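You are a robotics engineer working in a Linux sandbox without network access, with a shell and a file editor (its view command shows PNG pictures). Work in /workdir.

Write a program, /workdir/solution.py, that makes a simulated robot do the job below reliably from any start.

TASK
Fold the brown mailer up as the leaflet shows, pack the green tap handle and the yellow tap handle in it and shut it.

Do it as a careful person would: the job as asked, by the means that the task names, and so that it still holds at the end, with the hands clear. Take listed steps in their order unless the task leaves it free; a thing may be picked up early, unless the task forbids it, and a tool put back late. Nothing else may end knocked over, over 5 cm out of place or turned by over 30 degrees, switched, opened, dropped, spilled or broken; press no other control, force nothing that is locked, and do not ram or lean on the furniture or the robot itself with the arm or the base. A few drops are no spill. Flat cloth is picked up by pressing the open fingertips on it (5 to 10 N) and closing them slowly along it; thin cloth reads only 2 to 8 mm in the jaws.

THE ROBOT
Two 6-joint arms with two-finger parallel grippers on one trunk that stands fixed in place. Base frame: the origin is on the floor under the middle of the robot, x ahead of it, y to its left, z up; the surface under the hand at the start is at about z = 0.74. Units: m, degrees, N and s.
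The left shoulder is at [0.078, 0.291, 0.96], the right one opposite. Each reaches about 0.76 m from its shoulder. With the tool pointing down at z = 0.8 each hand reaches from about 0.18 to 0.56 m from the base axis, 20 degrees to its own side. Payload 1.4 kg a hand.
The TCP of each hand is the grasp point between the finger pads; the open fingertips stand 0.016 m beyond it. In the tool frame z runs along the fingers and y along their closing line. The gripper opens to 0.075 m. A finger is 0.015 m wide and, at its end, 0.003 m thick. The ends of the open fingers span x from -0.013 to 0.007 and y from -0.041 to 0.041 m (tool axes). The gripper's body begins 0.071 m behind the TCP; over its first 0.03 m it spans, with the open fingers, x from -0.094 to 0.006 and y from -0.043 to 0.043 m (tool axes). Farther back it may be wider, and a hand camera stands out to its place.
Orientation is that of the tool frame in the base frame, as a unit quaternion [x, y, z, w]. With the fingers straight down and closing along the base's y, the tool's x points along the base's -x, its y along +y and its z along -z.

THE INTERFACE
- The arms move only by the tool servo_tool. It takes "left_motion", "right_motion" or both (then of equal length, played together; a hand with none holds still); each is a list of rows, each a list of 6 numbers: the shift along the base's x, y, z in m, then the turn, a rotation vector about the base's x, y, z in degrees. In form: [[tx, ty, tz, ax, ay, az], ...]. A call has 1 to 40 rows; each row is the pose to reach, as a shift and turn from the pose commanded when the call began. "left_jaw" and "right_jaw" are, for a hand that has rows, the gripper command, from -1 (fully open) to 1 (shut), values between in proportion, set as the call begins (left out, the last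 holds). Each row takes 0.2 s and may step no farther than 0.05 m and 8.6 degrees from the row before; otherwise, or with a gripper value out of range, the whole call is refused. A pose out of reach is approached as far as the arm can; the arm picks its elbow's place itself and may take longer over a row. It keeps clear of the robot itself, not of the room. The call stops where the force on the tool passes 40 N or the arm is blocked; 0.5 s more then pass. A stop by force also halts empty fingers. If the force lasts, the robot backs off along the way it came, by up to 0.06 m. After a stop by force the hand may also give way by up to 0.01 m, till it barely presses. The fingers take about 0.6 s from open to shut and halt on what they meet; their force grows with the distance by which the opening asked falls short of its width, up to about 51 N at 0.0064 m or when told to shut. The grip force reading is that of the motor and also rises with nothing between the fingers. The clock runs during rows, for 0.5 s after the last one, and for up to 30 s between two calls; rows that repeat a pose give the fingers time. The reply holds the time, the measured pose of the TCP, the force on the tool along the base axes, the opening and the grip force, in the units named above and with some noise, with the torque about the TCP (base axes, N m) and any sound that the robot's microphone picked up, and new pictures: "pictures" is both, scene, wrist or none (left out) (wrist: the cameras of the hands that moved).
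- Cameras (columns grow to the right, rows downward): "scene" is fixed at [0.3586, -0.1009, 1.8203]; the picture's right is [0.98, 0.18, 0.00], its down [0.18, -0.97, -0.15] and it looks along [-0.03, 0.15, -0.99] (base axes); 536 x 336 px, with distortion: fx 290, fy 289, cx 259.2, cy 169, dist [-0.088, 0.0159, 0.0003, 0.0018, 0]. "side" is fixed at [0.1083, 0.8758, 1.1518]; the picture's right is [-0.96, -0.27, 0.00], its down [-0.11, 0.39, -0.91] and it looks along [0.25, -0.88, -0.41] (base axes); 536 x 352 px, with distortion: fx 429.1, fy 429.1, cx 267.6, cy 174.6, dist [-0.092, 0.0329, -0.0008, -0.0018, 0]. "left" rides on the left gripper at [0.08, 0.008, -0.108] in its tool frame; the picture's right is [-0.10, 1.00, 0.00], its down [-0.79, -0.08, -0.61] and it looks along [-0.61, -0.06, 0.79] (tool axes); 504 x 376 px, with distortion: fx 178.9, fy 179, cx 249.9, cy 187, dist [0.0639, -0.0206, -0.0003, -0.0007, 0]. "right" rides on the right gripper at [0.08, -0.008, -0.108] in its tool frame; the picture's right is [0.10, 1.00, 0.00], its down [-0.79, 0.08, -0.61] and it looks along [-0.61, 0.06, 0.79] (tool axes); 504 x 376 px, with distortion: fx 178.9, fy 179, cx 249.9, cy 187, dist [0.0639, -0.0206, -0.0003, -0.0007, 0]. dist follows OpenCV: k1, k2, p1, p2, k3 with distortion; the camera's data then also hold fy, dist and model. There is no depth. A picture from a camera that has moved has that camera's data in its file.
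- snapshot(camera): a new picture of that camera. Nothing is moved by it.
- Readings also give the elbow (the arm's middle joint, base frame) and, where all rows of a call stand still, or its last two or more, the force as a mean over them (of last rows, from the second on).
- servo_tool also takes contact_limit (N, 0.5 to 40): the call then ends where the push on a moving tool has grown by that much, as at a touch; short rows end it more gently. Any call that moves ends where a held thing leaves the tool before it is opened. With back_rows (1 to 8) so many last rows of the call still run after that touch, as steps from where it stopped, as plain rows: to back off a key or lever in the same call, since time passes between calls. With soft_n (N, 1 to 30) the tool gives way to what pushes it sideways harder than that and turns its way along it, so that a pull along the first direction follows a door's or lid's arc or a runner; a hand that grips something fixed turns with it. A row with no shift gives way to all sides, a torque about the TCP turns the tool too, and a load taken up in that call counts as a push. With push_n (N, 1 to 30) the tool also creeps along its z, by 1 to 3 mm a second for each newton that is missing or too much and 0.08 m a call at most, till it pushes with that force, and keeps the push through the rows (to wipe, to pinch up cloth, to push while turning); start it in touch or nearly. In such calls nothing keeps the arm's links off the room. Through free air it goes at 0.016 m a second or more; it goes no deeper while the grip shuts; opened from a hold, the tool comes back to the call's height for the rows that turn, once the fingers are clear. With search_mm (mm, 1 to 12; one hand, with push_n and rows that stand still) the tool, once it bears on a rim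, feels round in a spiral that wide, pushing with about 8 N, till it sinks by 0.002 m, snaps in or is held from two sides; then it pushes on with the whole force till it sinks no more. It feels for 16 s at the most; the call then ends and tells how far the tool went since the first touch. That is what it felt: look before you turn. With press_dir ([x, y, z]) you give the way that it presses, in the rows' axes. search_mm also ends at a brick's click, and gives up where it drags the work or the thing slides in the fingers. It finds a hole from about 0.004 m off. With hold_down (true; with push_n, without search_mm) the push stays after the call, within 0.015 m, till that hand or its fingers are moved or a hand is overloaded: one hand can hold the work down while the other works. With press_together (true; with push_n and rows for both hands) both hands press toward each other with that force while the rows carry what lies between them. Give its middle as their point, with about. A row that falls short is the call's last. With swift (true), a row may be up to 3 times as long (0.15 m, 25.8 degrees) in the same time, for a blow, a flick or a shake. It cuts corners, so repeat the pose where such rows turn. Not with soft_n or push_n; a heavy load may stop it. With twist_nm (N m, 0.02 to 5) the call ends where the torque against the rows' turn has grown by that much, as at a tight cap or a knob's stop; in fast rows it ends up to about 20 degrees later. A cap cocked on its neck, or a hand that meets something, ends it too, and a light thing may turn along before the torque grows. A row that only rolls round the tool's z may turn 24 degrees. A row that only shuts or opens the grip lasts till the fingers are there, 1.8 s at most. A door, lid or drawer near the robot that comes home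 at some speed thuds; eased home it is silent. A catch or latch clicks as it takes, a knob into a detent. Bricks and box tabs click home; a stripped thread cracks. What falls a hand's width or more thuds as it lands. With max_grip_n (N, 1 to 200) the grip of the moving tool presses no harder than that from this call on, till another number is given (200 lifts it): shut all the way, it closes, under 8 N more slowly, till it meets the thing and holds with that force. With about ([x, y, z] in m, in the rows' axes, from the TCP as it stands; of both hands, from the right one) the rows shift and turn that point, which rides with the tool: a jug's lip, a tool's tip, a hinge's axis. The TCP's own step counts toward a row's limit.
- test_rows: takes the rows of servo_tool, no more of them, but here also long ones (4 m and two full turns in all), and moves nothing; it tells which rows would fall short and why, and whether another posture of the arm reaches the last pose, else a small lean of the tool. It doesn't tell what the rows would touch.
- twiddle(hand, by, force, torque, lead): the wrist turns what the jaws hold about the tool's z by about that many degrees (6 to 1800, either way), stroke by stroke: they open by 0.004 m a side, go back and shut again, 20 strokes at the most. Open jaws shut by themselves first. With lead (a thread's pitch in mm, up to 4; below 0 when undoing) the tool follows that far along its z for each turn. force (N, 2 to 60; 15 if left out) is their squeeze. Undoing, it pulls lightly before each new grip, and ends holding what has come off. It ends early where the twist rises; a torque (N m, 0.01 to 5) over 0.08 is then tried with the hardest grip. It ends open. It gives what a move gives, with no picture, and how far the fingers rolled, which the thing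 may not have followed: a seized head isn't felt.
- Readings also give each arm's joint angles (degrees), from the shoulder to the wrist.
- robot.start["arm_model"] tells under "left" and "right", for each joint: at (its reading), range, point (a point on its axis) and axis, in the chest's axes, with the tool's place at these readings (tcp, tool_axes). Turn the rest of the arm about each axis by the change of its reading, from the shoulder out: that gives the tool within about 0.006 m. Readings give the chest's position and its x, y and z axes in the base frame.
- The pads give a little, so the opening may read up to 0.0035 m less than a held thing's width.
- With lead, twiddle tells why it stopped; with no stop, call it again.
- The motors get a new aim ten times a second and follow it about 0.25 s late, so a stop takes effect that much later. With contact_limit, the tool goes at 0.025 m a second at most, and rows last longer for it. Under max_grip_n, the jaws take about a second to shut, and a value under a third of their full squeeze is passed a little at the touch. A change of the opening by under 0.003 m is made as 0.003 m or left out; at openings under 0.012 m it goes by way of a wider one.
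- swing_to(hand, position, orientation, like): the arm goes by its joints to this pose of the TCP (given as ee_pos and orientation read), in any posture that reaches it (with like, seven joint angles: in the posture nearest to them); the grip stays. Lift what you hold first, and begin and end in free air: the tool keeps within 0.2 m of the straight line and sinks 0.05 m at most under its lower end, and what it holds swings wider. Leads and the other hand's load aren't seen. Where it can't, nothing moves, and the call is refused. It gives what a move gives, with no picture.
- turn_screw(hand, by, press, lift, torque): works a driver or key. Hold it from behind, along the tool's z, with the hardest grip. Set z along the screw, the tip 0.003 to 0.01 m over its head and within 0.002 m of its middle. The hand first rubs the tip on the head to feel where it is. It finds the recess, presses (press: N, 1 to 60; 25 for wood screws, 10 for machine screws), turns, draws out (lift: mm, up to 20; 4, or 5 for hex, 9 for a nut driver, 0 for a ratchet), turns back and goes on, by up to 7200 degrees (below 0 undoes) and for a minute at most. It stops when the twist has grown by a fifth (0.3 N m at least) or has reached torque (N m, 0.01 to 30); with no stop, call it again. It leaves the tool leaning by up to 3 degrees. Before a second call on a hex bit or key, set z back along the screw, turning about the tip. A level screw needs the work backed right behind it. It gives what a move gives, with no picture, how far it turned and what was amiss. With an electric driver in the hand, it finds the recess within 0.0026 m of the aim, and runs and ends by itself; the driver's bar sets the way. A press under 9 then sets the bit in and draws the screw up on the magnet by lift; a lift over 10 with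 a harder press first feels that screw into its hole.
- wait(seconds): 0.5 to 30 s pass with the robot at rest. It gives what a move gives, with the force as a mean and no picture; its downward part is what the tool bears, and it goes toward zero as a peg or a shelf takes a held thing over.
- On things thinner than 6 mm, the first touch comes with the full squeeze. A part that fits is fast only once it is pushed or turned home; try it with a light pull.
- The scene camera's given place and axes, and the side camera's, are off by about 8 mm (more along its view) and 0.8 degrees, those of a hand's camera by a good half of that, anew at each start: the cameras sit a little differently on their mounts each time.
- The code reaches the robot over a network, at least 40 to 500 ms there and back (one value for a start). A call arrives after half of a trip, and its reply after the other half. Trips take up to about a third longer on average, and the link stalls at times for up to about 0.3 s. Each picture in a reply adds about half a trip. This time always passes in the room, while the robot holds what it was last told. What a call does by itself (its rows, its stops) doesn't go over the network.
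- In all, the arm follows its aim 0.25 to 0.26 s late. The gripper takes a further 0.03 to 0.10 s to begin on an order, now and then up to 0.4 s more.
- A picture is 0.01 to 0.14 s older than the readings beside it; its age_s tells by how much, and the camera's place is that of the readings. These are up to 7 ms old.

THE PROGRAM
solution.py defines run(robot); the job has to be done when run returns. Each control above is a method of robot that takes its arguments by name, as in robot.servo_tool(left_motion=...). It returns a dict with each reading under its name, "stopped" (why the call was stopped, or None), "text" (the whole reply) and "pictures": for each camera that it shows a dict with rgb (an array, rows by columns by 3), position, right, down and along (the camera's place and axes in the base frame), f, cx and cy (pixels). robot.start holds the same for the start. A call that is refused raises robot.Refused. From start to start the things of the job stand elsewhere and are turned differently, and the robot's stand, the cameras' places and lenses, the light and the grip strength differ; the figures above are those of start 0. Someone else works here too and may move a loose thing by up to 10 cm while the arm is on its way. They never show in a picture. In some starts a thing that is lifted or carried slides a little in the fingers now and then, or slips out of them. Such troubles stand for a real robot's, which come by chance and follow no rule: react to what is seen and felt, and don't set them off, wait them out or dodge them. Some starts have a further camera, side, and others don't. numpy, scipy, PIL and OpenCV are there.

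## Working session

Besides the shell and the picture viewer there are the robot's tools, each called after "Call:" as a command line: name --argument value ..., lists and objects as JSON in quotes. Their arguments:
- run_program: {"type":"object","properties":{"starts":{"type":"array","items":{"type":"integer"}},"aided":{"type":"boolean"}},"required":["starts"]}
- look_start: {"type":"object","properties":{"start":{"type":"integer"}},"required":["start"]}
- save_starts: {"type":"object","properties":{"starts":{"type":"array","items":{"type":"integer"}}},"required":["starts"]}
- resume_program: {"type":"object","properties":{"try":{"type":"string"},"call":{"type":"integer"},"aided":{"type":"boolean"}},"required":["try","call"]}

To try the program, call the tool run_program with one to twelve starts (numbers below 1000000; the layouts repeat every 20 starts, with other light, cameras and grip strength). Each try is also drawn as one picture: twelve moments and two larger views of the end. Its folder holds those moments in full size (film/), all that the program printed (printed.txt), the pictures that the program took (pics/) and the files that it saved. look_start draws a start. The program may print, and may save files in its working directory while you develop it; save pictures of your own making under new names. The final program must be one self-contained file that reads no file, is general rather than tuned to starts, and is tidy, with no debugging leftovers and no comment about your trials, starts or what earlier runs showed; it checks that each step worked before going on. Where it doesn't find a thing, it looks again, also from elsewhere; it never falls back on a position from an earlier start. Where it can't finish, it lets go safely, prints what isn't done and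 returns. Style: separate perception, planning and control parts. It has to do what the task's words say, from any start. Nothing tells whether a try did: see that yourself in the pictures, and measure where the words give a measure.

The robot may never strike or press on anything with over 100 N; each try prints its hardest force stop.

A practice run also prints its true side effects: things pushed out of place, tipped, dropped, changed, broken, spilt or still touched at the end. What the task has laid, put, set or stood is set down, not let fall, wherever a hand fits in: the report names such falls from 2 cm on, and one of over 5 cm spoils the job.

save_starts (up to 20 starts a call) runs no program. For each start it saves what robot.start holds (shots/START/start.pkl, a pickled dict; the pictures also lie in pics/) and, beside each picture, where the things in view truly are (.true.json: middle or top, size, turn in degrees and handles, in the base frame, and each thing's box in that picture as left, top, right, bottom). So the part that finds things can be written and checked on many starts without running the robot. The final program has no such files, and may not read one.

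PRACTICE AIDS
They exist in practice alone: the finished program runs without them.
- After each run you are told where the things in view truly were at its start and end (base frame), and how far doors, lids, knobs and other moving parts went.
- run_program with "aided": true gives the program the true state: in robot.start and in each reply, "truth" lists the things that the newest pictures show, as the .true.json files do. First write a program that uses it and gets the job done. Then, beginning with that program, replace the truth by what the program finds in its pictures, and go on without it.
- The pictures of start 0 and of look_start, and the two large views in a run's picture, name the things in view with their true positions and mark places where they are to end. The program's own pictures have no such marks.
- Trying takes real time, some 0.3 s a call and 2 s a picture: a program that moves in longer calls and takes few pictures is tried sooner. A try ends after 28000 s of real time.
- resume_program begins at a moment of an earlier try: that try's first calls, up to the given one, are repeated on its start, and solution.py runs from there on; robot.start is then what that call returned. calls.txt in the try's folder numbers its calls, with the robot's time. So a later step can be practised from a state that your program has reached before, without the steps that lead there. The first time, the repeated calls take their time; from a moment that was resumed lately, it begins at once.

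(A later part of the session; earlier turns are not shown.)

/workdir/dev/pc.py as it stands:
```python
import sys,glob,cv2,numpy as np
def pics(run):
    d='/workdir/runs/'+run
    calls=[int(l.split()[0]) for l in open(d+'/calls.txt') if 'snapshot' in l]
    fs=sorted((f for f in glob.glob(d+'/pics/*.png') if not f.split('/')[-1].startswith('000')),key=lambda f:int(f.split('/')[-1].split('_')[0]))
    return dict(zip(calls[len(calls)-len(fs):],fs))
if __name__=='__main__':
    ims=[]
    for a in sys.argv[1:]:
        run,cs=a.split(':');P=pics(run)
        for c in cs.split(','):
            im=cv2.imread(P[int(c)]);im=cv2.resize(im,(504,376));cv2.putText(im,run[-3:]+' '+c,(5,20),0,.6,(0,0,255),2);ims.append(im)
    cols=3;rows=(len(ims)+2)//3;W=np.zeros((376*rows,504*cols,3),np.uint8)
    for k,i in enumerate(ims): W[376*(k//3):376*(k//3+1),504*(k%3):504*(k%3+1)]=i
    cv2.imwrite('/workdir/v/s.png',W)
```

```bash
cd /workdir; cat src/58_job.py
```

```text
class Job(Bench):
    """The steps of the job."""

    def find_things(self):
        self.rig.move({hand: [aside(hand)] for hand in HANDS}, jaws=dict.fromkeys(HANDS, JAW_SPAN), free=True)
        self.leaflet = None
        self.place = self.search("the mailer", HANDS, lambda view: find_blank(view, (400, 0, 0), (260, 300, 180)), 0.2)

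        def leaflet(view):
            view.hide([carry(self.place, points) for points in PANEL_POINTS.values()], 2)
            return find_leaflet(view)

        self.leaflet = self.search("the leaflet", HANDS, leaflet, 0.4)
        for colour in HANDLES:
            place, fit = find_handle(self.look("scene"), colour)
            if fit > 0.25:
                self.handles[colour] = place

    def calibrate(self):
        """Measures the errors of the arms and the cameras by looking at the flat blank."""
        before = self.place
        middle = planar(np.clip(self.place[0, 3], 320, 380), np.clip(self.place[1, 3], -60, 60), 0)
        views = {hand: [] for hand in HANDS}
        for hand in HANDS:
            for look in CALIBRATION_LOOKS:
                with suppress(Unreachable):
                    self.travel(hand, middle @ MIRROR[hand] @ look @ MIRROR[hand])
                    views[hand].append(self.rig.look(hand))
            self.step_aside(hand)
        scene = self.rig.look("scene")
        after = find_blank(scene, place_of(before), (120, 120, 30))[0]
        if apart(before, after) > 20:
            raise Trouble("the mailer has been moved")
        offsets, mounts, self.place = calibrate_arms(self.rig.arms, views, self.place)
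        for hand, arm in self.rig.arms.items():
            arm.chain, arm.mount = arm.chain.corrected(offsets[hand]), mounts[hand]
        self.rig.scene = calibrate_fixed(scene, self.place)
        self.calibrated_at = self.place
        correction = self.place @ inverse(after)
        self.leaflet = correction @ self.leaflet
        self.handles = {colour: correction @ place for colour, place in self.handles.items()}

    def take_bearings(self):
        self.find_things()
        self.calibrate()

    # ---- the handles ----

    def plan_carry(self, colour, goals):
        """A grasp, and the places by which the handle goes from where it lies to the end of one of the goals."""
        hand, place = HANDLES[colour], self.handles[colour]
        router = self.router(hand, JAW_SPAN, carry(self.leaflet, LEAFLET_POINTS))
        for grasp in handle_grasps():
            for way in sorted((way for goal in goals for way in carrying(place, goal)), key=turning):
                tools = [shifted(place @ grasp, HOVER), place @ grasp] + [stop @ grasp for stop in way]
                if router.allows(self.rig.arms[hand].q, tools + [shifted(tools[-1], HOVER)]):
                    return grasp, way
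        return None, None

    def close_in(self, colour, grasp):
        """Lowers the open hand to just above a handle. Tells whether that still lies where it did."""
        hand, tool = HANDLES[colour], self.handles[colour] @ grasp
        self.rig.move({hand: [shifted(tool, 28 * UP)]}, jaws={hand: JAW_SPAN}, free=True)
        self.rig.settle(hand)
        place, fit = find_handle(self.look(hand), colour, tool[:3, 3])
        if fit > 0.33 and row_count(tool, place @ grasp, 16, 15) > 1:
            self.handles[colour] = place
            self.rig.move({hand: [shifted(tool, HOVER)]}, free=True)
            return False
        return True

    def pick(self, colour, goals):
        """Takes hold of a handle. It is looked for anew at each stop on the way to it."""
        hand = HANDLES[colour]
        for _ in range(10):
            self.locate(colour)
            grasp, way = self.plan_carry(colour, goals)
            if grasp is None:
                if not self.poke(hand, fetching(hand, self.handles[colour]), 7 * UP, 0 * UP):
                    raise Trouble(f"the {colour} handle is out of reach")
                continue
            tool = self.handles[colour] @ grasp
            if row_count(self.rig.arms[hand].target, shifted(tool, HOVER), 20, 10) > 1:
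                self.travel(hand, shifted(tool, HOVER), JAW_SPAN)
            elif self.close_in(colour, grasp):
                self.rig.move({hand: [tool]}, speed=8)
                self.pinch(hand, f"the {colour} handle", HANDLE_WIDTH - 7, HANDLE_WIDTH + 5)
                return grasp, way
        raise Trouble(f"the {hand} hand does not get over the {colour} handle")

    def regauge(self, colour, grasp):
        """The grasp as the hand's camera shows it: a handle may slide in the fingers."""
        hand = HANDLES[colour]
        held = self.rig.arms[hand].pose @ inverse(grasp)
        view, lying = self.rig.look(hand), planar(*place_of(held))
        view.pose = lying @ inverse(held) @ view.pose
        place, fit = find_handle(view, colour, lying[:3, 3], 90)
        slid = place_of(inverse(lying) @ place)
        return shifted(grasp, (-slid[0], 0, 0)) if fit > 0.33 and abs(slid[2]) < 20 else grasp

    def move_handle(self, colour, goals, release):
        """Carries a handle low over the table, sets it down and lets go by opening the fingers so wide."""
        hand = HANDLES[colour]
        grasp, way = self.pick(colour, goals)
        self.laden.add(hand)
        for stops, speed in ((way[:1], 8), (way[1:12], 20), (way[12:-1], 20), (way[-2:-1], 8)):
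            self.rig.move({hand: [stop @ grasp for stop in stops]}, speed=speed)
            if self.rig.arms[hand].opening < HANDLE_WIDTH / 2:
                raise Trouble(f"the {colour} handle has slipped out of the fingers")
            self.handles[colour] = planar(*place_of(stops[-1]))
            grasp = self.regauge(colour, grasp)
        self.rig.settle(hand)
        self.rig.move({hand: [way[-1] @ grasp]}, speed=8)
        self.rig.grip(hand, release)
        self.laden.remove(hand)
        self.rig.move({hand: [shifted(way[-1] @ grasp, way[-1][:3, :3] @ HOVER)]}, speed=12)
        self.locate(colour)

    def parked(self, colour):
        berth = berths(HANDLES[colour])[0][-1][:2, 3]
        return colour in self.handles and np.all(
            np.abs(carry(self.handles[colour], HANDLE_POINTS)[:, :2] - berth) < (110, 45))

    def packed(self, colour):
        return np.all(np.abs(carry(inverse(self.place) @ self.handles[colour], HANDLE_POINTS)[:, :2]) < (64, 100))

    def park_handles(self):
        """Lays the handles beside the room that the folding needs."""
        for colour, hand in HANDLES.items():
            if not self.parked(colour):
                self.move_handle(colour, berths(hand), JAW_SPAN)
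                self.step_aside(hand)
            if not self.parked(colour):
                raise Trouble(f"the {colour} handle is not where it was to be laid")

    def pack_handles(self):
        for colour, hand in HANDLES.items():
            self.survey(hand)
            self.locate(colour)
            if not self.packed(colour):
                self.step_aside(*HANDS)
                self.move_handle(colour, packings(hand, self.place), HANDLE_WIDTH + 7)
                self.survey(hand)
            if not self.packed(colour):
                raise Trouble(f"the {colour} handle is not in the box")

    # ---- moving the mailer ----

    def room_to_leaflet(self):
        """The least x of the leaflet's foot straight ahead of the robot."""
        foot = carry(self.leaflet, LEAFLET_POINTS[LEAFLET_POINTS[:, 2] == 0])
        return foot[np.argsort(np.abs(foot[:, 1]))[:20], 0].min()

    def slide(self, goal, leeway):
        """Slides the mailer to a place straight ahead of the robot, to within so many tolerances."""
        flat = self.folds["back"] < 10
        for _ in range(8):
            if not flat:
                goal[1, 3] = self.place[1, 3]
            error = np.abs((place_of(goal) - place_of(self.place)) / SLIDING_TOLERANCES).max()
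            if error < leeway:
                return
            leeway += 0.25 * (error < 2)
            paths = sliding(self.place, goal, flat)
            for hand, path in paths.items():
                self.travel(hand, shifted(path[0].pose, 70 * UP), 0)
            self.rig.move({hand: [shifted(path[0].pose, 8 * UP)] for hand, path in paths.items()}, free=True)
            self.rig.settle(*HANDS)
            self.rig.move({hand: [path[0].pose, *path[:2]] for hand, path in paths.items()}, speed=4)
            pushes = {hand: path[2:-1] + [Step(path[-2].pose, path[0].push)] * 4 for hand, path in paths.items()}
            self.rig.follow(pushes, speed=15, most=3, rows=3, gain=(0.8, 0.8, 0))
            self.rig.move({hand: [path[-1], path[-1].pose, shifted(path[-1].pose, 70 * UP)]
                           for hand, path in paths.items()}, speed=12)
            self.place = goal.copy()
            self.look_out("left")
            self.survey("right")
        raise Trouble("the mailer does not follow the fingertips")

    def blank_goal(self):
        """Short of the leaflet and clear of the trunk, with the table under all that will be pressed down."""
        room, pressed = self.room_to_leaflet(), 102 if self.folds["back"] < 45 else 56
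        return planar(np.clip(room - BLANK_END - 14, 312, max(338, room - TABLE_DEPTH + pressed)), 0, -2.5)

    def square_blank(self, leeway=1.0):
        self.slide(self.blank_goal(), leeway)

    def nudge_blank(self):
        """Pushes the flat blank toward its goal with one fingertip, which turns it too."""
        edge = self.room_to_leaflet() - TABLE_DEPTH
        things = cKDTree(np.vstack([carry(self.leaflet, LEAFLET_POINTS)]
                                   + [carry(place, HANDLE_POINTS) for place in self.handles.values()]))

        def room(place):
            points = carry(place, BLANK_POINTS)
            gap = things.query(points, distance_upper_bound=99)[0].min()
            return np.array([gap - 32, points[:, 0].min() - edge + 45])

        least = np.minimum(room(self.place), 0)
        for points, end in nudges(self.place, self.blank_goal(), lambda place: np.all(room(place) >= least)):
            hands = sorted(HANDS, key=lambda hand: -SIDE[hand] * points[:, 1].mean())
            if points[:, 0].min() > edge + 20 and any(self.poke(hand, points, 0 * UP, -2.5 * UP) for hand in hands):
                guess = place_of(end)
                self.place = self.search("the mailer", HANDS, lambda view: find_blank(view, guess, (96, 96, 42)), 0.2)
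                return
        raise Trouble("no fingertip can push the mailer toward its place")

    def lay_blank_out(self):
        """Brings the blank before the robot, lid away. A calibration holds best near where the blank lay for it."""
        for count in range(24):
            if apart(self.place, self.blank_goal()) < (130 if count else 200):
                break
            self.nudge_blank()
        else:
            raise Trouble("the mailer does not come round")
        if apart(self.calibrated_at, self.place) > 200:
            self.calibrate()
        self.square_blank()

    def box_goal(self):
        """With its lid raised, the mailer has room farther from the robot."""
        return planar(min(self.room_to_leaflet() - 168, 426), 0, 0)

    def lead_box(self, hand, place):
        """Slides the box by its near wall."""
        self.hold_wall(hand, "near wall")
        grip = WALL_GRIPS["near wall"][0]
        self.go(hand, [self.local(hand)])
        self.place = place
        self.follow(hand, [shifted(grip, UP)] * 3, speed=8, most=3)
        self.go(hand, [Step(grip, -10 * UP)])

    def bring_back(self):
        """Returns a box that has drifted to where both arms can work at it."""
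        if apart(self.place, self.box_goal()) > 55:
            hand = "left" if self.place[1, 3] > 0 else "right"
            self.step_aside(OTHER[hand])
            self.survey(hand)
            self.lead_box(hand, self.box_goal())
            self.look_out(hand)
            self.survey(OTHER[hand])

    # ---- folding ----

    def flick(self, hand, flap, force):
        """Bends a flat flap up by pushing on its edge with a fingertip, so that it stays a little raised."""
        def nail():
            return carry(self.local(hand, measured=True), (5, FLICK_OPENING / 2, TIP_Z)) - [0, flap.edge, 0]

        self.approach(hand, flap.nail(20, 40), FLICK_OPENING)
        self.go(hand, [flap.nail(8, 12)], free=True)
        self.rig.settle(hand)
        self.go(hand, [flap.nail(8, -2), flap.nail(8, -2, (0, 0, -2))], speed=3)
        bite, arc = flap.flick(nail()[2], force)
        self.go(hand, bite, speed=3)
        self.go(hand, arc, speed=3)
        _, beyond, z = nail()
        self.go(hand, [flap.nail(beyond + 3, z + 2), flap.nail(10, z + 8)], speed=8)

    def scoop(self, hand, flap, what):
        """Gets the lower finger under a raised flap and pinches it."""
        far, near, level, under = flap.scooping(*flap.rim(hand, self.folds))
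        self.approach(hand, far, flap.opening)
        self.go(hand, [near], speed=15, free=True)
        self.rig.settle(hand)
        self.go(hand, [level], speed=4, free=True)
        self.rig.settle(hand)
        self.go(hand, [under, flap.grasp], speed=4)
        self.pinch(hand, what)

    def crease_walls(self):
        """Swings the blank up by a wing, first at the front wall's crease and then at the back wall's."""
        worker, holder = "right", "left"
        self.square_blank(leeway=3.2)
        self.hold(holder, "lid")
        self.survey(worker)
        if self.folds["right wing"] < 10:
            self.flick(worker, WING, 12)
            self.survey(worker, {"right wing": 22})
            self.require("right wing", 8)
        self.scoop(worker, WING, "a wing")
        self.survey(holder, {"right wing": 40})
        if self.folds["front"] < 12:
            self.hold(holder, "front wall")
            grasp = self.local(worker)
            up, down = swinging(grasp, FRONT_X, range(5, 71, 5), 1.5), swinging(grasp, FRONT_X, range(65, 29, -5))
            self.go(worker, up + down, speed=12)
            self.let_go(holder)
            self.go(worker, swinging(grasp, FRONT_X, range(25, -1, -5)), speed=12)
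            self.survey(holder, {"front": 28})
            self.require("front", 12)
        self.hold(holder, "floor's front")
        self.survey()
        grasp = self.local(worker)
        up, down = swinging(grasp, BACK_X, range(5, 71, 5), 2.2), swinging(grasp, BACK_X, range(65, 31, -5))
        self.go(worker, up + down, speed=8)
        self.rig.grip(worker, 40)
        self.withdraw(worker, back=55)
        self.survey(worker, {"back": 27, "lid": 0, "right wing": 27})
        self.require("back", 12)

    def raise_back_wall(self):
        """Bends the back wall far over, so that it springs back to upright. The holder bends the lid away."""
        worker, holder = "right", "left"
        self.square_blank(leeway=3.2)
        self.hold(holder, "floor's front")
        slope = np.clip(self.folds["back"] + 0.65 * self.folds["lid"] - 2, 18, 30)
< truncated lines 307-345 >
...            behind, fold, back = ear_moves(wall, self.folds[wall])
                self.approach(worker, shifted(behind.pose, (0, 35, 10)), 0)
                self.rig.settle(worker)
                self.go(worker, [behind], speed=12, free=True)
                self.follow(worker, fold, speed=6, most=2, rows=3)
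                self.go(worker, back, speed=8)
                self.withdraw(worker, (0, 50, 25))
                self.survey(worker, {ear: 87, wall: self.folds[wall] - 3})
                self.require(ear, 70)

    def fold_back_ears(self):
        self.square_blank(leeway=3.2)
        self.fold_ears("back")

    def fold_front_ears(self):
        self.slide(self.box_goal(), leeway=3.2)
        self.fold_ears("front")

    def raise_side(self, hand, force):
        """Bends a side's outer wall up, so that it stays half raised. The force is that on the flap's edge."""
        top, outer = f"{hand} top", f"{hand} outer"
        if SIDE_FLAP.rim(hand, self.folds)[1] < 12:
            self.flick(hand, SIDE_FLAP, force)
            self.survey(hand, {top: 25, f"{hand} inner": 2})
            self.require(top, 8)
        self.scoop(hand, SIDE_FLAP, "a side wall")
        self.go(hand, SIDE_FLAP.raising(), speed=10)
        self.rig.grip(hand, 40)
        self.withdraw(hand, (0, 50, 0), back=45)
        self.survey(hand, {outer: 36, top: 27})
        self.require(outer, 25)

    def press_ears(self, hand):
        """Presses on the ears on the hand's side and draws them together, until the front and back walls stand
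        just short of upright: only then does a side wall fit between them and over the ears."""
        walls = np.array([self.folds["front"], self.folds["back"]])
        opening, above = on_ears(*walls, clear=60)
        self.approach(hand, above, opening)
        self.go(hand, [on_ears(*walls, clear=12)[1]], free=True)
        self.rig.settle(hand)
        self.go(hand, [on_ears(*walls, 2)[1], on_ears(*walls, 10)[1]], speed=3)
        self.holds[hand] = "ears"
        aims = np.linspace(walls, (89, 89), 5)[1:]
        for _ in range(5):
            for aim in aims:
                opening, step = on_ears(*aim, 15)
                self.go(hand, [step], opening, speed=3, spin=3)
            self.survey(None, {"front": 87, "back": 87})
            short = 88.3 - np.array([self.folds["front"], self.folds["back"]])
            if np.abs(short).max() < 2:
                break
            aims = [np.clip(aim + np.clip(0.55 * short + 0.45 * short.mean(), -6, 6), 76, 101)]
        self.require("front", 85, 91.3)
        self.require("back", 85, 91.3)

    def stand_side_up(self, hand):
        behind = SIDE_FLAP.behind(35, clear=6)
        self.approach(hand, shifted(behind.pose, (0, 50, 10)), 0)
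        self.rig.settle(hand)
        self.go(hand, [behind] + [SIDE_FLAP.behind(angle, 2) for angle in range(44, 93, 8)]
                + [SIDE_FLAP.behind(87, 1, height=59)], speed=8)

    def fold_top(self, hand, keys):
        """Presses the top of a side wall over. A fingertip that comes too low slides off, and is set higher."""
        (wide, touch), (wider, press) = keys[:2]
        self.stand_side_up(hand)
        for higher in (0, 6, 12):
            self.go(hand, [raised(touch, higher)], wide, speed=6)
            self.follow(hand, [raised(touch, higher)] * 3, most=4, rows=1, gain=(0.8, 0, 0.8))
            self.go(hand, [raised(press, higher)], wider, speed=6)
            _, inward, sunk = carry(self.local(hand), TIP) - carry(self.local(hand, measured=True), TIP)
            if sunk - inward < 11:
                for number, (opening, step) in enumerate(keys[2:], 1):
                    self.go(hand, [raised(step, higher / number)], opening, speed=6)
                return
            self.go(hand, [shifted(touch.pose, (0, 10, -8)), shifted(touch.pose, (0, 8, higher + 6))], wide, speed=6)
        raise Trouble(f"the top of the {hand} wall does not fold")

    def refold_top(self, hand, keys):
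        """Once the inner wall is bent, it is no lever any more: the fingertips press on the top itself."""
        steps = SIDE_FLAP.rocking()
        self.approach(hand, shifted(steps[0].pose, (0, 40, 10)), 0)
        self.rig.settle(hand)
        self.go(hand, steps[:5], speed=6)
        self.follow(hand, [steps[4]] * 3, most=3, rows=1, gain=(0.8, 0, 0.8))
        for step in steps[5:]:
            self.go(hand, [step], speed=5)
        self.withdraw(hand, (0, 0, 25), (0, 90, 25))
        self.stand_side_up(hand)
        self.go(hand, [keys[0][1]], keys[0][0], speed=6)

    def roll_side(self, hand):
        """Pushes the outer wall up, rolls the inner wall over the ears until its tab catches."""
        clicks, keys = self.rig.clicks, list(SIDE_FLAP.rolling())
        fold = self.refold_top if hand in self.bent else self.fold_top
        self.bent.add(hand)
        fold(hand, keys[:4])
        self.folds.update({f"{hand} top": 48, f"{hand} inner": 45})
        for number, (opening, step) in enumerate(keys[4:]):
            self.go(hand, [step], opening, speed=6)
            if number and np.abs(self.rig.arms[hand].miss[1:] / (12, 20)).max() > 1:
                raise Trouble(f"the {hand} wall does not roll over")
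        self.drag_tab_home(hand, clicks)
        self.folds.update({name: BOX[name] for name in BOX if name.startswith(hand)})

    def drag_tab_home(self, hand, clicks):
        """Squeezes a rolled wall and slides the fingers down it, harder each time, until its tab clicks."""
        arm = self.rig.arms[hand]
        for squeeze, force in ((6, 15), (6, 16), (8, 19), (9, 22)):
            self.go(hand, [SIDE_FLAP.astride(10, 28)], 0, speed=6, max_grip_n=200)
            self.pinch(hand, "the rolled wall", 6, 40)
            if arm.opening < 10:
                tool = self.local(hand, measured=True)
                self.go(hand, [tool, Step(tool, -force * UP)])
                self.rig.grip(hand, 0, max_grip_n=squeeze)
                self.go(hand, [Step(tool, -force * UP)])
                self.go(hand, [self.local(hand, measured=True)])
            self.rig.grip(hand, arm.opening + 5, max_grip_n=200)
            if self.rig.clicks > clicks:
                self.go(hand, [SIDE_FLAP.astride(14, 28)], speed=8)
                self.holds[hand] = "side wall"
                return
        raise Trouble(f"the tab of the {hand} wall does not click home")

    def stands_rolled(self, hand):
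        """With no hand on it, a side wall stays upright only if its tab has caught."""
        return self.folds[f"{hand} outer"] > 84 and self.folds[f"{hand} top"] + self.folds[f"{hand} inner"] > 130

    def seat_side(self, hand):
        """Presses on the top of a wall whose tab has caught, which drives it all the way home."""
        self.locked |= {name for name in BOX if hand == "right" or name.startswith(hand)}
        self.folds.update({name: BOX[name] for name in self.locked})
        self.survey(hand)
        self.hold(hand, "side's top")
        self.let_go(hand)

    def roll_first_side(self):
        worker, holder = "left", "right"
        if not self.stands_rolled(worker):
            self.bring_back()
            if self.folds["left outer"] < 25:
                self.hold(holder, "floor's side")
                self.raise_side(worker, 8)
            self.look_out(worker)
            self.survey(holder)
            self.press_ears(holder)
            self.roll_side(worker)
            self.look_out(holder)
        self.seat_side(worker)

    def roll_second_side(self):
        worker, holder = "right", "left"
        if not self.stands_rolled(worker):
            self.survey(holder)
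            self.bring_back()
            self.hold_wall(holder, "side wall")
            self.survey(worker)
            if self.folds["right outer"] < 25:
                self.raise_side(worker, 11)
            self.roll_side(worker)
            self.look_out(holder)
        self.seat_side(worker)

    # ---- shutting ----

    def fold_tuck(self):
        worker, holder = "left", "right"
        self.look_out(worker)
        self.survey(holder)
        self.lead_box(holder, lid_work(holder))
        self.survey(worker)
        hook, grasp, fold = tuck_moves(self.folds["lid"])
        self.approach(worker, shifted(hook[0], (-5, 55, 15)), 50)
        self.rig.settle(worker)
        self.go(worker, hook, speed=10)
        self.go(worker, [grasp], 0, speed=10)
        self.pinch(worker, "the tuck flap")
        self.go(worker, fold, speed=10)
        self.rig.grip(worker, 40)
        self.withdraw(worker, back=60)
        self.survey(worker, {"lid": -14, "tuck": 52})
        self.require("tuck", 35)

    def fold_wing(self, hand):
        """Pushes a wing round and squeezes it flat on the lid, so that it springs back to a right angle."""
        lid = self.folds["lid"]
        self.approach(hand, drawn_back(behind_wing(lid, 0, clear=14).pose, 38), WING_OPENING)
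        self.rig.settle(hand)
        self.go(hand, [behind_wing(lid, 0, clear=14), behind_wing(lid, 0)], speed=10)
        arm, harder = self.rig.arms[hand], 0.0
        for angle in range(10, 146, 9):
            self.go(hand, [wing_push(lid, angle, harder, 0.8)], speed=5)
            harder = np.clip(harder + 0.15 * arm.miss @ unit(arm.push), -0.7, 2.0)
        for opening, depth in ((34, 8), (18, 4), (0, 3)):
            self.go(hand, [round_wing(depth)], opening, speed=6)
        self.pinch(hand, "a folded wing", 4.0, 9.0)
        self.go(hand, [behind_wing(0, 140)], WING_OPENING, speed=8)
        self.go(hand, [behind_wing(0, angle, clear=3) for angle in range(130, 69, -10)], speed=10)
        self.withdraw(hand, back=40)
        self.survey(hand, {f"{hand} wing": 97, "lid": -1})
        self.require(f"{hand} wing", 86)

    def fold_wings(self):
        for worker in HANDS:
            holder = OTHER[worker]
            if self.folds[f"{worker} wing"] < 86:
                if holder not in self.holds:
                    self.survey(worker)
                    self.lead_box(holder, lid_work(holder))
                    self.survey()
                self.fold_wing(worker)

    def back_box(self, hand):
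        """Sets the fingertips against the back wall."""
        self.approach(hand, shifted(backstop(clear=16).pose, (0, 60, 10)), 0)
        self.go(hand, [backstop(clear=12)], speed=15)
        self.rig.settle(hand)
        self.go(hand, [backstop(clear=-5)], speed=4)
        self.holds[hand] = "back wall"
        self.survey()

    def lead_tuck_in(self, worker, holder):
        """Brings the lid half down, bends the tuck flap until it will pass behind the front wall, and leads it in."""
        stop, rest = self.local(holder), (self.folds["lid"], self.folds["tuck"])
        self.approach(worker, on_flap(*rest, clear=28), 60)
        self.go(worker, [on_flap(*rest, clear=10)], speed=12, free=True, max_grip_n=9)
        self.rig.settle(worker)
        self.follow(worker, [on_flap(*key) for key in between([(*rest, 0.3), (43, rest[1] + 17, 1.2)], 6)],
                    speed=6, most=2, rows=3)
        self.survey(None, {"lid": 43, "tuck": 63})
        self.require("lid", 32, 58)
        for key in CLASP_KEYS:
            opening, step = clasping(*key)
            paths = {worker: [self.world(worker, step)],
                     holder: [self.world(holder, Step(stop, (-max(step.push[0] - 1, 0), 0, 0)))]}
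            self.rig.move(paths, speed=5, jaws={worker: opening})
            self.rig.follow({hand: path * 2 for hand, path in paths.items()}, most=3, rows=1)
        angles = (*range(49, 64, 2), 64, 64)
        self.follow(worker, [clasping(angle, *CLASP_KEYS[-1][1:])[1] for angle in angles], most=4)
        self.survey(None, {"lid": 64, "tuck": 110})
        self.require("lid", 60)
        self.rig.move({worker: [Step(self.rig.arms[worker].target, -3 * UP)], holder: [self.world(holder, stop)]})

    def shut_lid(self):
        """One hand backs the box while the other leads the tuck flap in and presses the lid down."""
        worker, holder = "right", "left"
        if self.folds["lid"] < 10:
            self.fold_wings()
            self.lead_box(holder, planar(362, 0, 0))
            self.let_go(holder)
            self.survey(worker)
        if self.folds["lid"] < 60:
            self.back_box(holder)
            self.lead_tuck_in(worker, holder)
        else:
            self.approach(worker, shifted(on_lid(self.folds["lid"], -12, 0, 60).pose, 30 * UP), 60)
        for key in PRESS_KEYS:
            if key[0] > min(self.folds["lid"] - 4, 90):
                self.go(worker, [on_lid(*key)], key[3], speed=4)
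        self.withdraw(worker, (0, 0, 80), speed=8)
        self.rig.grip(worker, JAW_SPAN, max_grip_n=200)
        self.let_go(holder)
        self.survey(worker, {"lid": 90, "tuck": 88})
        self.require("lid", 84)
        self.require("tuck", 75)
        self.step_aside(*HANDS)


# The steps: what each is for, what does it, and the folds that it works on.
STEPS = [("find the things and calibrate the arms", Job.take_bearings, ()),
         ("lay the handles aside", Job.park_handles, ()),
         ("square the blank up", Job.lay_blank_out, ()),
         ("crease the front and back walls", Job.crease_walls, ("right wing", "front", "back", "lid")),
         ("raise the back wall", Job.raise_back_wall, ("back", "lid", "back ear")),
         ("fold the back ears in", Job.fold_back_ears, ("back", "lid", "back ear")),
         ("raise the front wall", Job.raise_front_wall, ("front", "front ear")),
         ("fold the front ears in", Job.fold_front_ears, ("front", "front ear")),
         ("roll the left wall in", Job.roll_first_side, ("front", "back", "left outer", "left top", "left inner")),
         ("roll the right wall in", Job.roll_second_side, ("front", "back", "right outer", "right top", "right inner")),
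         ("pack the handles", Job.pack_handles, ("lid",)),
         ("fold the tuck flap", Job.fold_tuck, ("lid", "tuck")),
         ("fold the wings", Job.fold_wings, ("lid", "tuck", "wing")),
         ("shut the lid", Job.shut_lid, ("lid", "tuck", "wing"))]

TRIES = 6


def persist(job, what, step, worked):
    """Does a step. After a mishap the hands let go, and it is taken up again from what the pictures show."""
    mishaps = (Trouble, job.rig.robot.Refused, ValueError)
    for attempt in range(1, TRIES + 1):
        try:
            if attempt > 1 and job.calibrated_at is not None:
                job.take_stock(worked)
            step(job)
            return True
        except mishaps as trouble:
            print(f"Try {attempt} to {what}: {trouble}.")
            with suppress(*mishaps):
                job.release()
    return False


def run(robot):
    job = Job(Rig(robot))
    for number, step in enumerate(STEPS):
        if not persist(job, *step):
            print("Not done: " + "; ".join(what for what, _, _ in STEPS[number:]) + ".")
            return
    print("The mailer is folded, packed and shut.")
```

```bash
cd /workdir; sed -n 37,56p runs/117_start515/log.txt; sed -n 305,348p src/58_job.py; cat src/55_bench.py
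```

```text
== 4 raise the back wall call 281 t 506
20 raise_back_wall c303 [306.7, 28.7, -7.8] d[2, -2, -2] e[0.6, 0.0, 0.3] fit288 lid=-36 Lbe=-14 Rbe=-14 | Lbe~-3/-14 Rbe~-5/-14
== 5 fold the back ears in call 304 t 563
21 fold_ears c313 [306.0, 29.8, -7.6] d[-1, 1, 0] e[-0.1, 1.2, 0.5] fit209 B=82 | 
22 fold_ears c335 [304.9, 29.5, -7.6] d[-1, 0, 0] e[-1.3, 0.8, 0.5] fit227 B=72 Rbe=88 | 
23 fold_ears c346 [305.4, 28.3, -8.1] d[1, -1, 0] e[-1.7, -0.4, 0.1] fit193  | 
24 fold_ears c368 [305.0, 29.1, -7.9] d[0, 1, 0] e[-2.1, 0.5, 0.2] fit196 Lbe=89 | 
== 6 raise the front wall call 369 t 679
  STOP stopped in row 5 (right hand): the force on the tool passed its limit at 40 N (the readings are from
Try 1 to raise the front wall: a move ended early: stopped in row 5 (right hand): the force on the tool passed its limit at 40 N (the readings are from after the stop); the commanded pose is now the measured one.
  at ['raise_front_wall:2284', 'slide:2129', 'move:2670', 'move:1685', 'play:1729']
  state F=27 Lbe=89 Rbe=88 Rw=22
26 take_stock c395 [306.9, 28.8, -7.6] d[2, 0, 0] e[-0.3, 0.2, 0.5] fit333  | 
27 slide c416 [392.8, 26.5, 3.4] d[-27, -2, 3] e[0.6, 1.0, 0.6] fit326  | 
28 slide c433 [412.5, 27.2, 2.9] d[-7, 1, 3] e[0.4, 0.7, 0.0] fit338  | 
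29 slide c449 [419.6, 27.5, -1.2] d[0, 0, -1] e[-0.5, 1.1, 0.9] fit340  | 
30 raise_front_wall c458 [418.9, 27.7, -1.1] d[-1, 0, 0] e[-1.2, 1.3, 1.0] fit199  | 
31 raise_front_wall c488 [424.2, 25.6, 0.8] d[5, -2, 2] e[0.1, 1.2, -0.0] fit341  | 
== 7 fold the front ears in call 489 t 902
32 fold_ears c498 [423.4, 26.4, 1.0] d[-1, 1, 0] e[-0.7, 2.0, 0.1] fit217 F=77 | 
        self.hold(holder, "floor's front")
        slope = np.clip(self.folds["back"] + 0.65 * self.folds["lid"] - 2, 18, 30)
        under, up, down, over, back = back_wall_moves(slope)
        self.approach(worker, under[0], 0)
        self.go(worker, under, speed=15)
        self.go(worker, up, speed=12)
        self.go(worker, down, speed=8)
        self.follow(worker, over)
        (out, _, spin), point, _, _ = HOLDS["floor's front"]
        for lean in (2, -12):
            self.go(holder, [touching((out, lean, spin), point, force=14)], spin=3)
        self.go(worker, back, speed=6)
        self.withdraw(worker, (15, 10, 0), (22, 80, 10), speed=10)
        self.look_out(holder)
        self.survey(worker, {"back": 78, "lid": -40})
        self.require("back", 62)

    def raise_front_wall(self):
        worker, holder = "right", "left"
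        self.slide(self.box_goal(), leeway=1.0)
        self.hold(holder, "floor's back")
        self.survey(worker)
        self.require("front", 12)
        behind, over, back = front_wall_moves(self.folds["front"])
        self.approach(worker, shifted(behind.pose, (0, 30, 70)), 0)
        self.go(worker, [behind], free=True)
        self.follow(worker, over)
        self.go(worker, back, speed=8)
        self.withdraw(worker, (0, 10, 50))
        self.look_out(holder)
        self.survey(worker, {"front": 78})
        self.require("front", 62)

    def fold_ears(self, wall):
        for worker in ("right", "left"):
            ear = f"{worker} {wall} ear"
            if self.folds[ear] < 70:
                self.look_out(worker)
                self.hold(OTHER[worker], "floor's side")
                self.survey(worker)
                behind, fold, back = ear_moves(wall, self.folds[wall])
                self.approach(worker, shifted(behind.pose, (0, 35, 10)), 0)
                self.rig.settle(worker)
                self.go(worker, [behind], speed=12, free=True)
class Bench:
    """The hands at the table: what is known of the things on it, and moves in the mailer's frame."""

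    def __init__(self, rig):
        self.rig = rig
        self.place = self.leaflet = self.calibrated_at = None
        self.folds = {name: 0.0 for name in PANELS if name != "floor"}
        self.locked, self.bent = set(), set()
        self.handles = {}
        self.holds = {}
        self.laden = set()

    def world(self, hand, step):
        step, frame = as_step(step), self.place @ MIRROR[hand]
        return Step(frame @ step.pose @ MIRROR[hand], frame[:3, :3] @ step.push)

    def local(self, hand, measured=False):
        """Where a hand is meant to be, or is, in the frame of its moves."""
        arm = self.rig.arms[hand]
        return MIRROR[hand] @ inverse(self.place) @ (arm.pose if measured else arm.target) @ MIRROR[hand]

    def go(self, hand, path, opening=None, **options):
        self.rig.move({hand: [self.world(hand, step) for step in path]},
                      jaws=None if opening is None else {hand: opening}, **options)

    def follow(self, hand, path, **options):
        self.rig.follow({hand: [self.world(hand, step) for step in path]}, **options)

    def withdraw(self, hand, *shifts, back=0.0, speed=15.0):
        """Stops pushing, draws the tool back along its fingers and then shifts it."""
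        tool = self.local(hand)
        drawn = drawn_back(tool, back)
        self.go(hand, [tool, drawn] + [shifted(drawn, shift) for shift in shifts], speed=speed)

    def obstacles(self):
        things = [(self.place, mailer_points(self.folds)), (self.leaflet, LEAFLET_POINTS), (np.eye(4), [UP])]
        things += [(place, HANDLE_POINTS) for place in self.handles.values()]
        return np.vstack([carry(place, points) for place, points in things if place is not None])

    def router(self, hand, opening, things):
        arm = self.rig.arms[hand]
        return Router(arm.chain, SIDE[hand], max(arm.opening, opening), things,
                      np.vstack(self.rig.arms[OTHER[hand]].parts))

    def travel(self, hand, tool, opening=None):
        """Takes a hand through free air to a pose in the base frame."""
        self.let_go(hand)
        self.rig.anchor(hand)
        arm = self.rig.arms[hand]
        if opening in (None, JAW_SPAN) and arm.opening > 70 and row_count(arm.target, tool, 10, 3) == 1:
            return
        path = self.router(hand, opening or 0.0, self.obstacles()).plan(arm.goal, tool)
        self.rig.move({hand: path}, speed=40, spin=8, jaws=None if opening is None else {hand: opening}, free=True)

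    def approach(self, hand, step, opening=None):
        self.travel(hand, self.world(hand, step).pose, opening)

    def step_aside(self, *hands):
        for hand in hands:
            self.travel(hand, aside(hand), JAW_SPAN)

    def look(self, camera):
        """A picture, with the arms and the leaflet left out of account."""
        view = self.rig.look(camera)
        if self.leaflet is not None:
            view.hide([carry(self.leaflet, LEAFLET_POINTS)], 6)
        return view

    def search(self, what, hands, finder, least):
        """What a finder makes out with this least fit, in pictures from more and more places."""
        place, fit = finder(self.look("scene"))
        for hand in hands:
            for viewpoint in searching(hand):
                if fit < least:
                    self.travel(hand, viewpoint, JAW_SPAN)
                    place, fit = finder(self.look(hand))
        if fit < least:
            raise Trouble(f"{what} is nowhere to be seen")
        return place

    def locate(self, colour):
        """Finds a handle, first with its own hand's camera near where it was and then anywhere."""
        hand, fit = HANDLES[colour], 0.0
        if colour in self.handles:
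            place, fit = find_handle(self.look(hand), colour, self.handles[colour][:3, 3])
        if fit < 0.33:
            place = self.search(f"the {colour} handle", [hand], lambda view: find_handle(view, colour), 0.33)
        self.handles[colour] = place

    def look_out(self, hand):
        self.travel(hand, lookout(hand, self.place), JAW_SPAN)

    def measure(self, views, doubtful):
        place, folds, fit = track(views, self.place, self.folds, doubtful, self.locked)
        if fit < 50:
            raise Trouble("the pictures do not show the mailer as it should be")
        self.place, self.folds = place, folds

    def survey(self, looker=None, expected=None):
        """Measures the mailer's place and folds anew. A free hand may go to where it sees it well."""
        self.folds.update(expected or {})
        if looker:
            self.look_out(looker)
        self.measure([self.rig.look(camera) for camera in ("scene", *HANDS)], list(expected or {}))

    def take_stock(self, worked):
        """Measures the mailer after a mishap. The folds whose names end so may stand at any angle."""
        self.look_out("left")
        self.survey("right", {name: angle for name, angle in self.folds.items() if name.endswith(worked)})

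    def poke(self, hand, points, lift, push):
        """Feels for the table with shut fingers and goes along points on it, so much higher or with such a push.
        Tells whether the arm reaches them."""
        arm = self.rig.arms[hand]
        self.step_aside(OTHER[hand])
        router = Router(arm.chain, SIDE[hand], 0, carry(self.leaflet, LEAFLET_POINTS), UP[None])
        tools = next((way for way in poking(hand, points) if router.allows(
            arm.q, [shifted(way[0], 50 * UP)] + [shifted(tool, 5 * UP) for tool in way], 18)), None)
        if tools is None:
            return False
        self.travel(hand, shifted(tools[0], 50 * UP), 0)
        self.rig.settle(hand)
        for height in range(24, -37, -4):
            self.rig.move({hand: [shifted(tools[0], height * UP)]}, speed=8)
            if arm.miss[2] < -7:
                break
        tools = [shifted(tool, (height - arm.miss[2]) * UP + lift) for tool in tools]
        self.rig.follow({hand: [Step(tool, push) for tool in tools]}, speed=10, most=2, rows=3, gain=(0.8, 0.8, 0))
        self.rig.move({hand: [tools[-1], shifted(tools[-1], 50 * UP)]}, speed=12)
        self.step_aside(hand)
        return True

    def hold(self, hand, spot):
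        """Presses the mailer on the table with a hand's fingertips."""
        if self.holds.get(hand) == spot:
            return
        lean, point, force, opening = HOLDS[spot]
        self.approach(hand, touching(lean, point, clear=70), opening)
        self.go(hand, [touching(lean, point, clear=9)], free=True)
        self.rig.settle(hand)
        self.go(hand, [touching(lean, point), touching(lean, point, force=force)], speed=3)
        self.holds[hand] = spot

    def hold_wall(self, hand, wall):
        """Pinches a wall of the box and presses it on the table."""
        if self.holds.get(hand) == wall:
            return
        grip, thickest = WALL_GRIPS[wall]
        self.approach(hand, shifted(grip, (-15, 0, 50)), 36)
        self.go(hand, [shifted(grip, 26 * UP)], free=True)
        self.rig.settle(hand)
        self.go(hand, [grip], speed=10)
        self.pinch(hand, f"the {wall}", 1.0, thickest)
        self.go(hand, [Step(grip, -10 * UP)])
        self.holds[hand] = wall

    def let_go(self, hand):
        spot = self.holds.pop(hand, None)
        if spot in WALL_GRIPS:
            self.go(hand, [self.local(hand)])
            self.rig.grip(hand, 30)
            self.withdraw(hand, (0, 0, 26), (-18, 0, 60))
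        elif spot == "back wall":
            self.withdraw(hand, (15, 10, 0), (15, 70, 20))
        elif spot == "lid":
            self.withdraw(hand, back=80)
        elif spot:
            self.withdraw(hand, (0, 0, 65))

    def pinch(self, hand, what, thinnest=1.0, thickest=4.5):
        self.rig.grip(hand, 0)
        if not thinnest < self.rig.arms[hand].opening < thickest:
            raise Trouble(f"the {hand} fingers did not get hold of {what}")

    def require(self, fold, low, high=180.0):
        if not low < self.folds[fold] < high:
            raise Trouble(f"the crease of the {fold} stands at {self.folds[fold]:.0f} degrees")

    def release(self):
        """Gets both hands off whatever they are at."""
        for hand in sorted(HANDS, key=self.holds.__contains__):
            arm = self.rig.arms[hand]
            if hand in self.holds:
                self.let_go(hand)
            elif arm.pose[2, 3] < TABLE_Z + 190:
                self.rig.move({hand: [arm.pose]})
                if hand in self.laden and arm.opening > HANDLE_WIDTH / 2:
                    self.rig.move({hand: [shifted(arm.pose, (TABLE_Z + 5 - carry(arm.pose, TIP)[2]) * UP)]}, speed=8)
                self.laden.discard(hand)
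                self.rig.grip(hand, arm.opening + 20 * (arm.opening > 1), max_grip_n=200)
                self.rig.move({hand: [drawn_back(arm.target, 60)]}, speed=10)
            self.rig.anchor(hand)
        self.step_aside(*HANDS)
```

```bash
cd /workdir; sed -n 366,385p runs/117_start515/calls.txt | cut -c1-400; ls runs/117_start515 | head; cat mk.sh
```

```text
366 676.9 s snapshot
367 677.0 s snapshot
368 677.1 s snapshot
369 678.9 s wait
370 683.4 s servo_tool
371 686.8 s servo_tool
372 689.0 s servo_tool
373 690.6 s servo_tool
374 692.0 s servo_tool
375 693.4 s servo_tool
376 694.8 s servo_tool
377 696.2 s servo_tool
378 696.2 s snapshot
379 696.3 s snapshot
380 696.5 s snapshot
381 697.7 s servo_tool
382 698.7 s servo_tool
383 700.8 s servo_tool
384 701.6 s swing_to
385 702.8 s servo_tool
calls.txt
film
film.png
log.txt
log001.pkl
log002.pkl
log003.pkl
log004.pkl
log005.pkl
log006.pkl
#!/bin/bash
# mk.sh "python settings" : the dev build
cd /workdir; cat src/[1-5]*.py dev/lib.py dev/aid.py > solution.py; echo "$1" >> solution.py; python3 -c "import ast;ast.parse(open('solution.py').read())"
```

```bash
cd /workdir; sed -n 2125,2131p solution.py; grep -n "def sliding" -A28 src/47_moves.py; cat dev/base.py | head -40; python3 dev/pc.py 117_start515:368,378,379,380
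```

```text
            for hand, path in paths.items():
                self.travel(hand, shifted(path[0].pose, 70 * UP), 0)
            self.rig.move({hand: [shifted(path[0].pose, 8 * UP)] for hand, path in paths.items()}, free=True)
            self.rig.settle(*HANDS)
            self.rig.move({hand: [path[0].pose, *path[:2]] for hand, path in paths.items()}, speed=4)
            pushes = {hand: path[2:-1] + [Step(path[-2].pose, path[0].push)] * 4 for hand, path in paths.items()}
            self.rig.follow(pushes, speed=15, most=3, rows=3, gain=(0.8, 0.8, 0))
108:def sliding(place, goal, flat):
109-    """Steps in the base frame for both hands, which push the card to a goal by its edges.
110-    The first step and the last one are beside the card."""
111-    start, change = place_of(place), place_of(goal) - place_of(place)
112-    places = [planar(*(start + share * change))
113-              for share in np.linspace(0, 1, int((np.linalg.norm(change[:2]) + 2.5 * abs(change[2])) / 7) + 3)]
114-    paths = {}
115-    for (hand, side), (beside, spot) in zip(SIDE.items(), pushing_spots(inverse(places[0]) @ places[1], flat)):
116-        points = np.array([carry(place, beside), *(carry(t, spot) for t in places), carry(goal, beside)])
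117-        back = -np.clip((points[:, 0].max() - 400) / 6, 0, 32)
118-        ways = np.diff(points, axis=0, prepend=points[:1])
119-        paths[hand] = [Step(touching(((14 if flat else 6) * side, back, 90 * side - yaw_of(t)), point).pose,
120-                            1.2 * way / max(np.linalg.norm(way), 1.5) - 2.5 * UP)
121-                       for point, t, way in zip(points, (place, *places, goal), ways)]
122-    return paths
123-
124-
125-FLICK_OPENING = 58.0
126-
127-
128-class Flap:
129-    """A flat flap that a fingertip flicks up by its edge, so that the fingers can then scoop it up."""
130-
131-    def __init__(self, panel, edge, flick_x, flick_lean, scoop_x, scoop_lean, scoop_opening, scoop_height, scoop_depth):
132-        self.panel, self.edge, self.flick_x, self.flick_lean = panel, edge, flick_x, flick_lean
133-        self.scoop_x, self.scoop_lean, self.opening = scoop_x, scoop_lean, scoop_opening
134-        self.height, self.depth = scoop_height, scoop_depth
135-
136-    def nail(self, beyond, z, push=(0, 0, 0), roll=0.0):
import pickle,glob,re,sys
for f_ in sorted(glob.glob('/workdir/src/[1-5]*.py'))+['/workdir/dev/lib.py']: exec(compile(open(f_).read(),f_,'exec'))
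def load(st): return pickle.load(open(f'/workdir/shots/{st}/start.pkl','rb'))
class Aided(Job): pass
class Traced(Rig): pass
def logged(run,n):
    d=pickle.load(open(glob.glob(f'/workdir/runs/{run:03d}_*')[0]+'/log%03d.pkl'%n,'rb'));d['job']=j=unplain(d['job'])
    if 'brown mailer' in d['T']: d['place']=getattr(j,'C',np.eye(4))@true_place(d['T'])
    d['folds']={**j.folds,**true_folds(d['T'])}
    return d
def logd(run,n):
    d=pickle.load(open(f'/workdir/runs/{run}/log%03d.pkl'%n,'rb'));d['job']=j=unplain(d['job'])
    if not hasattr(j.rig,'casts'): j.rig.casts=casts_of(int(run.split('start')[1]))
    if 'brown mailer' in d['T']: d['place']=getattr(j,'C',np.eye(4))@true_place(d['T'])
    d['folds']={**j.folds,**true_folds(d['T'])}
    return d
@lru_cache
def casts_of(st): return {c:colour_cast(p['rgb']) for c,p in load(st)['pictures'].items()}
class Fake:
    def __init__(s,pics): s.pics=pics
    def snapshot(s,camera):
        p=dict(s.pics[camera]);p['rgb']=cv2.imdecode(p['rgb'],1);return {'pictures':{camera:p}}
def views_of(d):
    j=d['job'];j.rig.robot=Fake(d['pics']);return [j.rig.look(c) for c in ('scene',*HANDS)]
def tile(ims,cols):
    h=max(i.shape[0] for i in ims);w=max(i.shape[1] for i in ims);rows=(len(ims)+cols-1)//cols
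    W=np.zeros((h*rows,w*cols,3),np.uint8)
    for k,i in enumerate(ims): W[h*(k//cols):h*(k//cols)+i.shape[0],w*(k%cols):w*(k%cols)+i.shape[1]]=i
    return W
```

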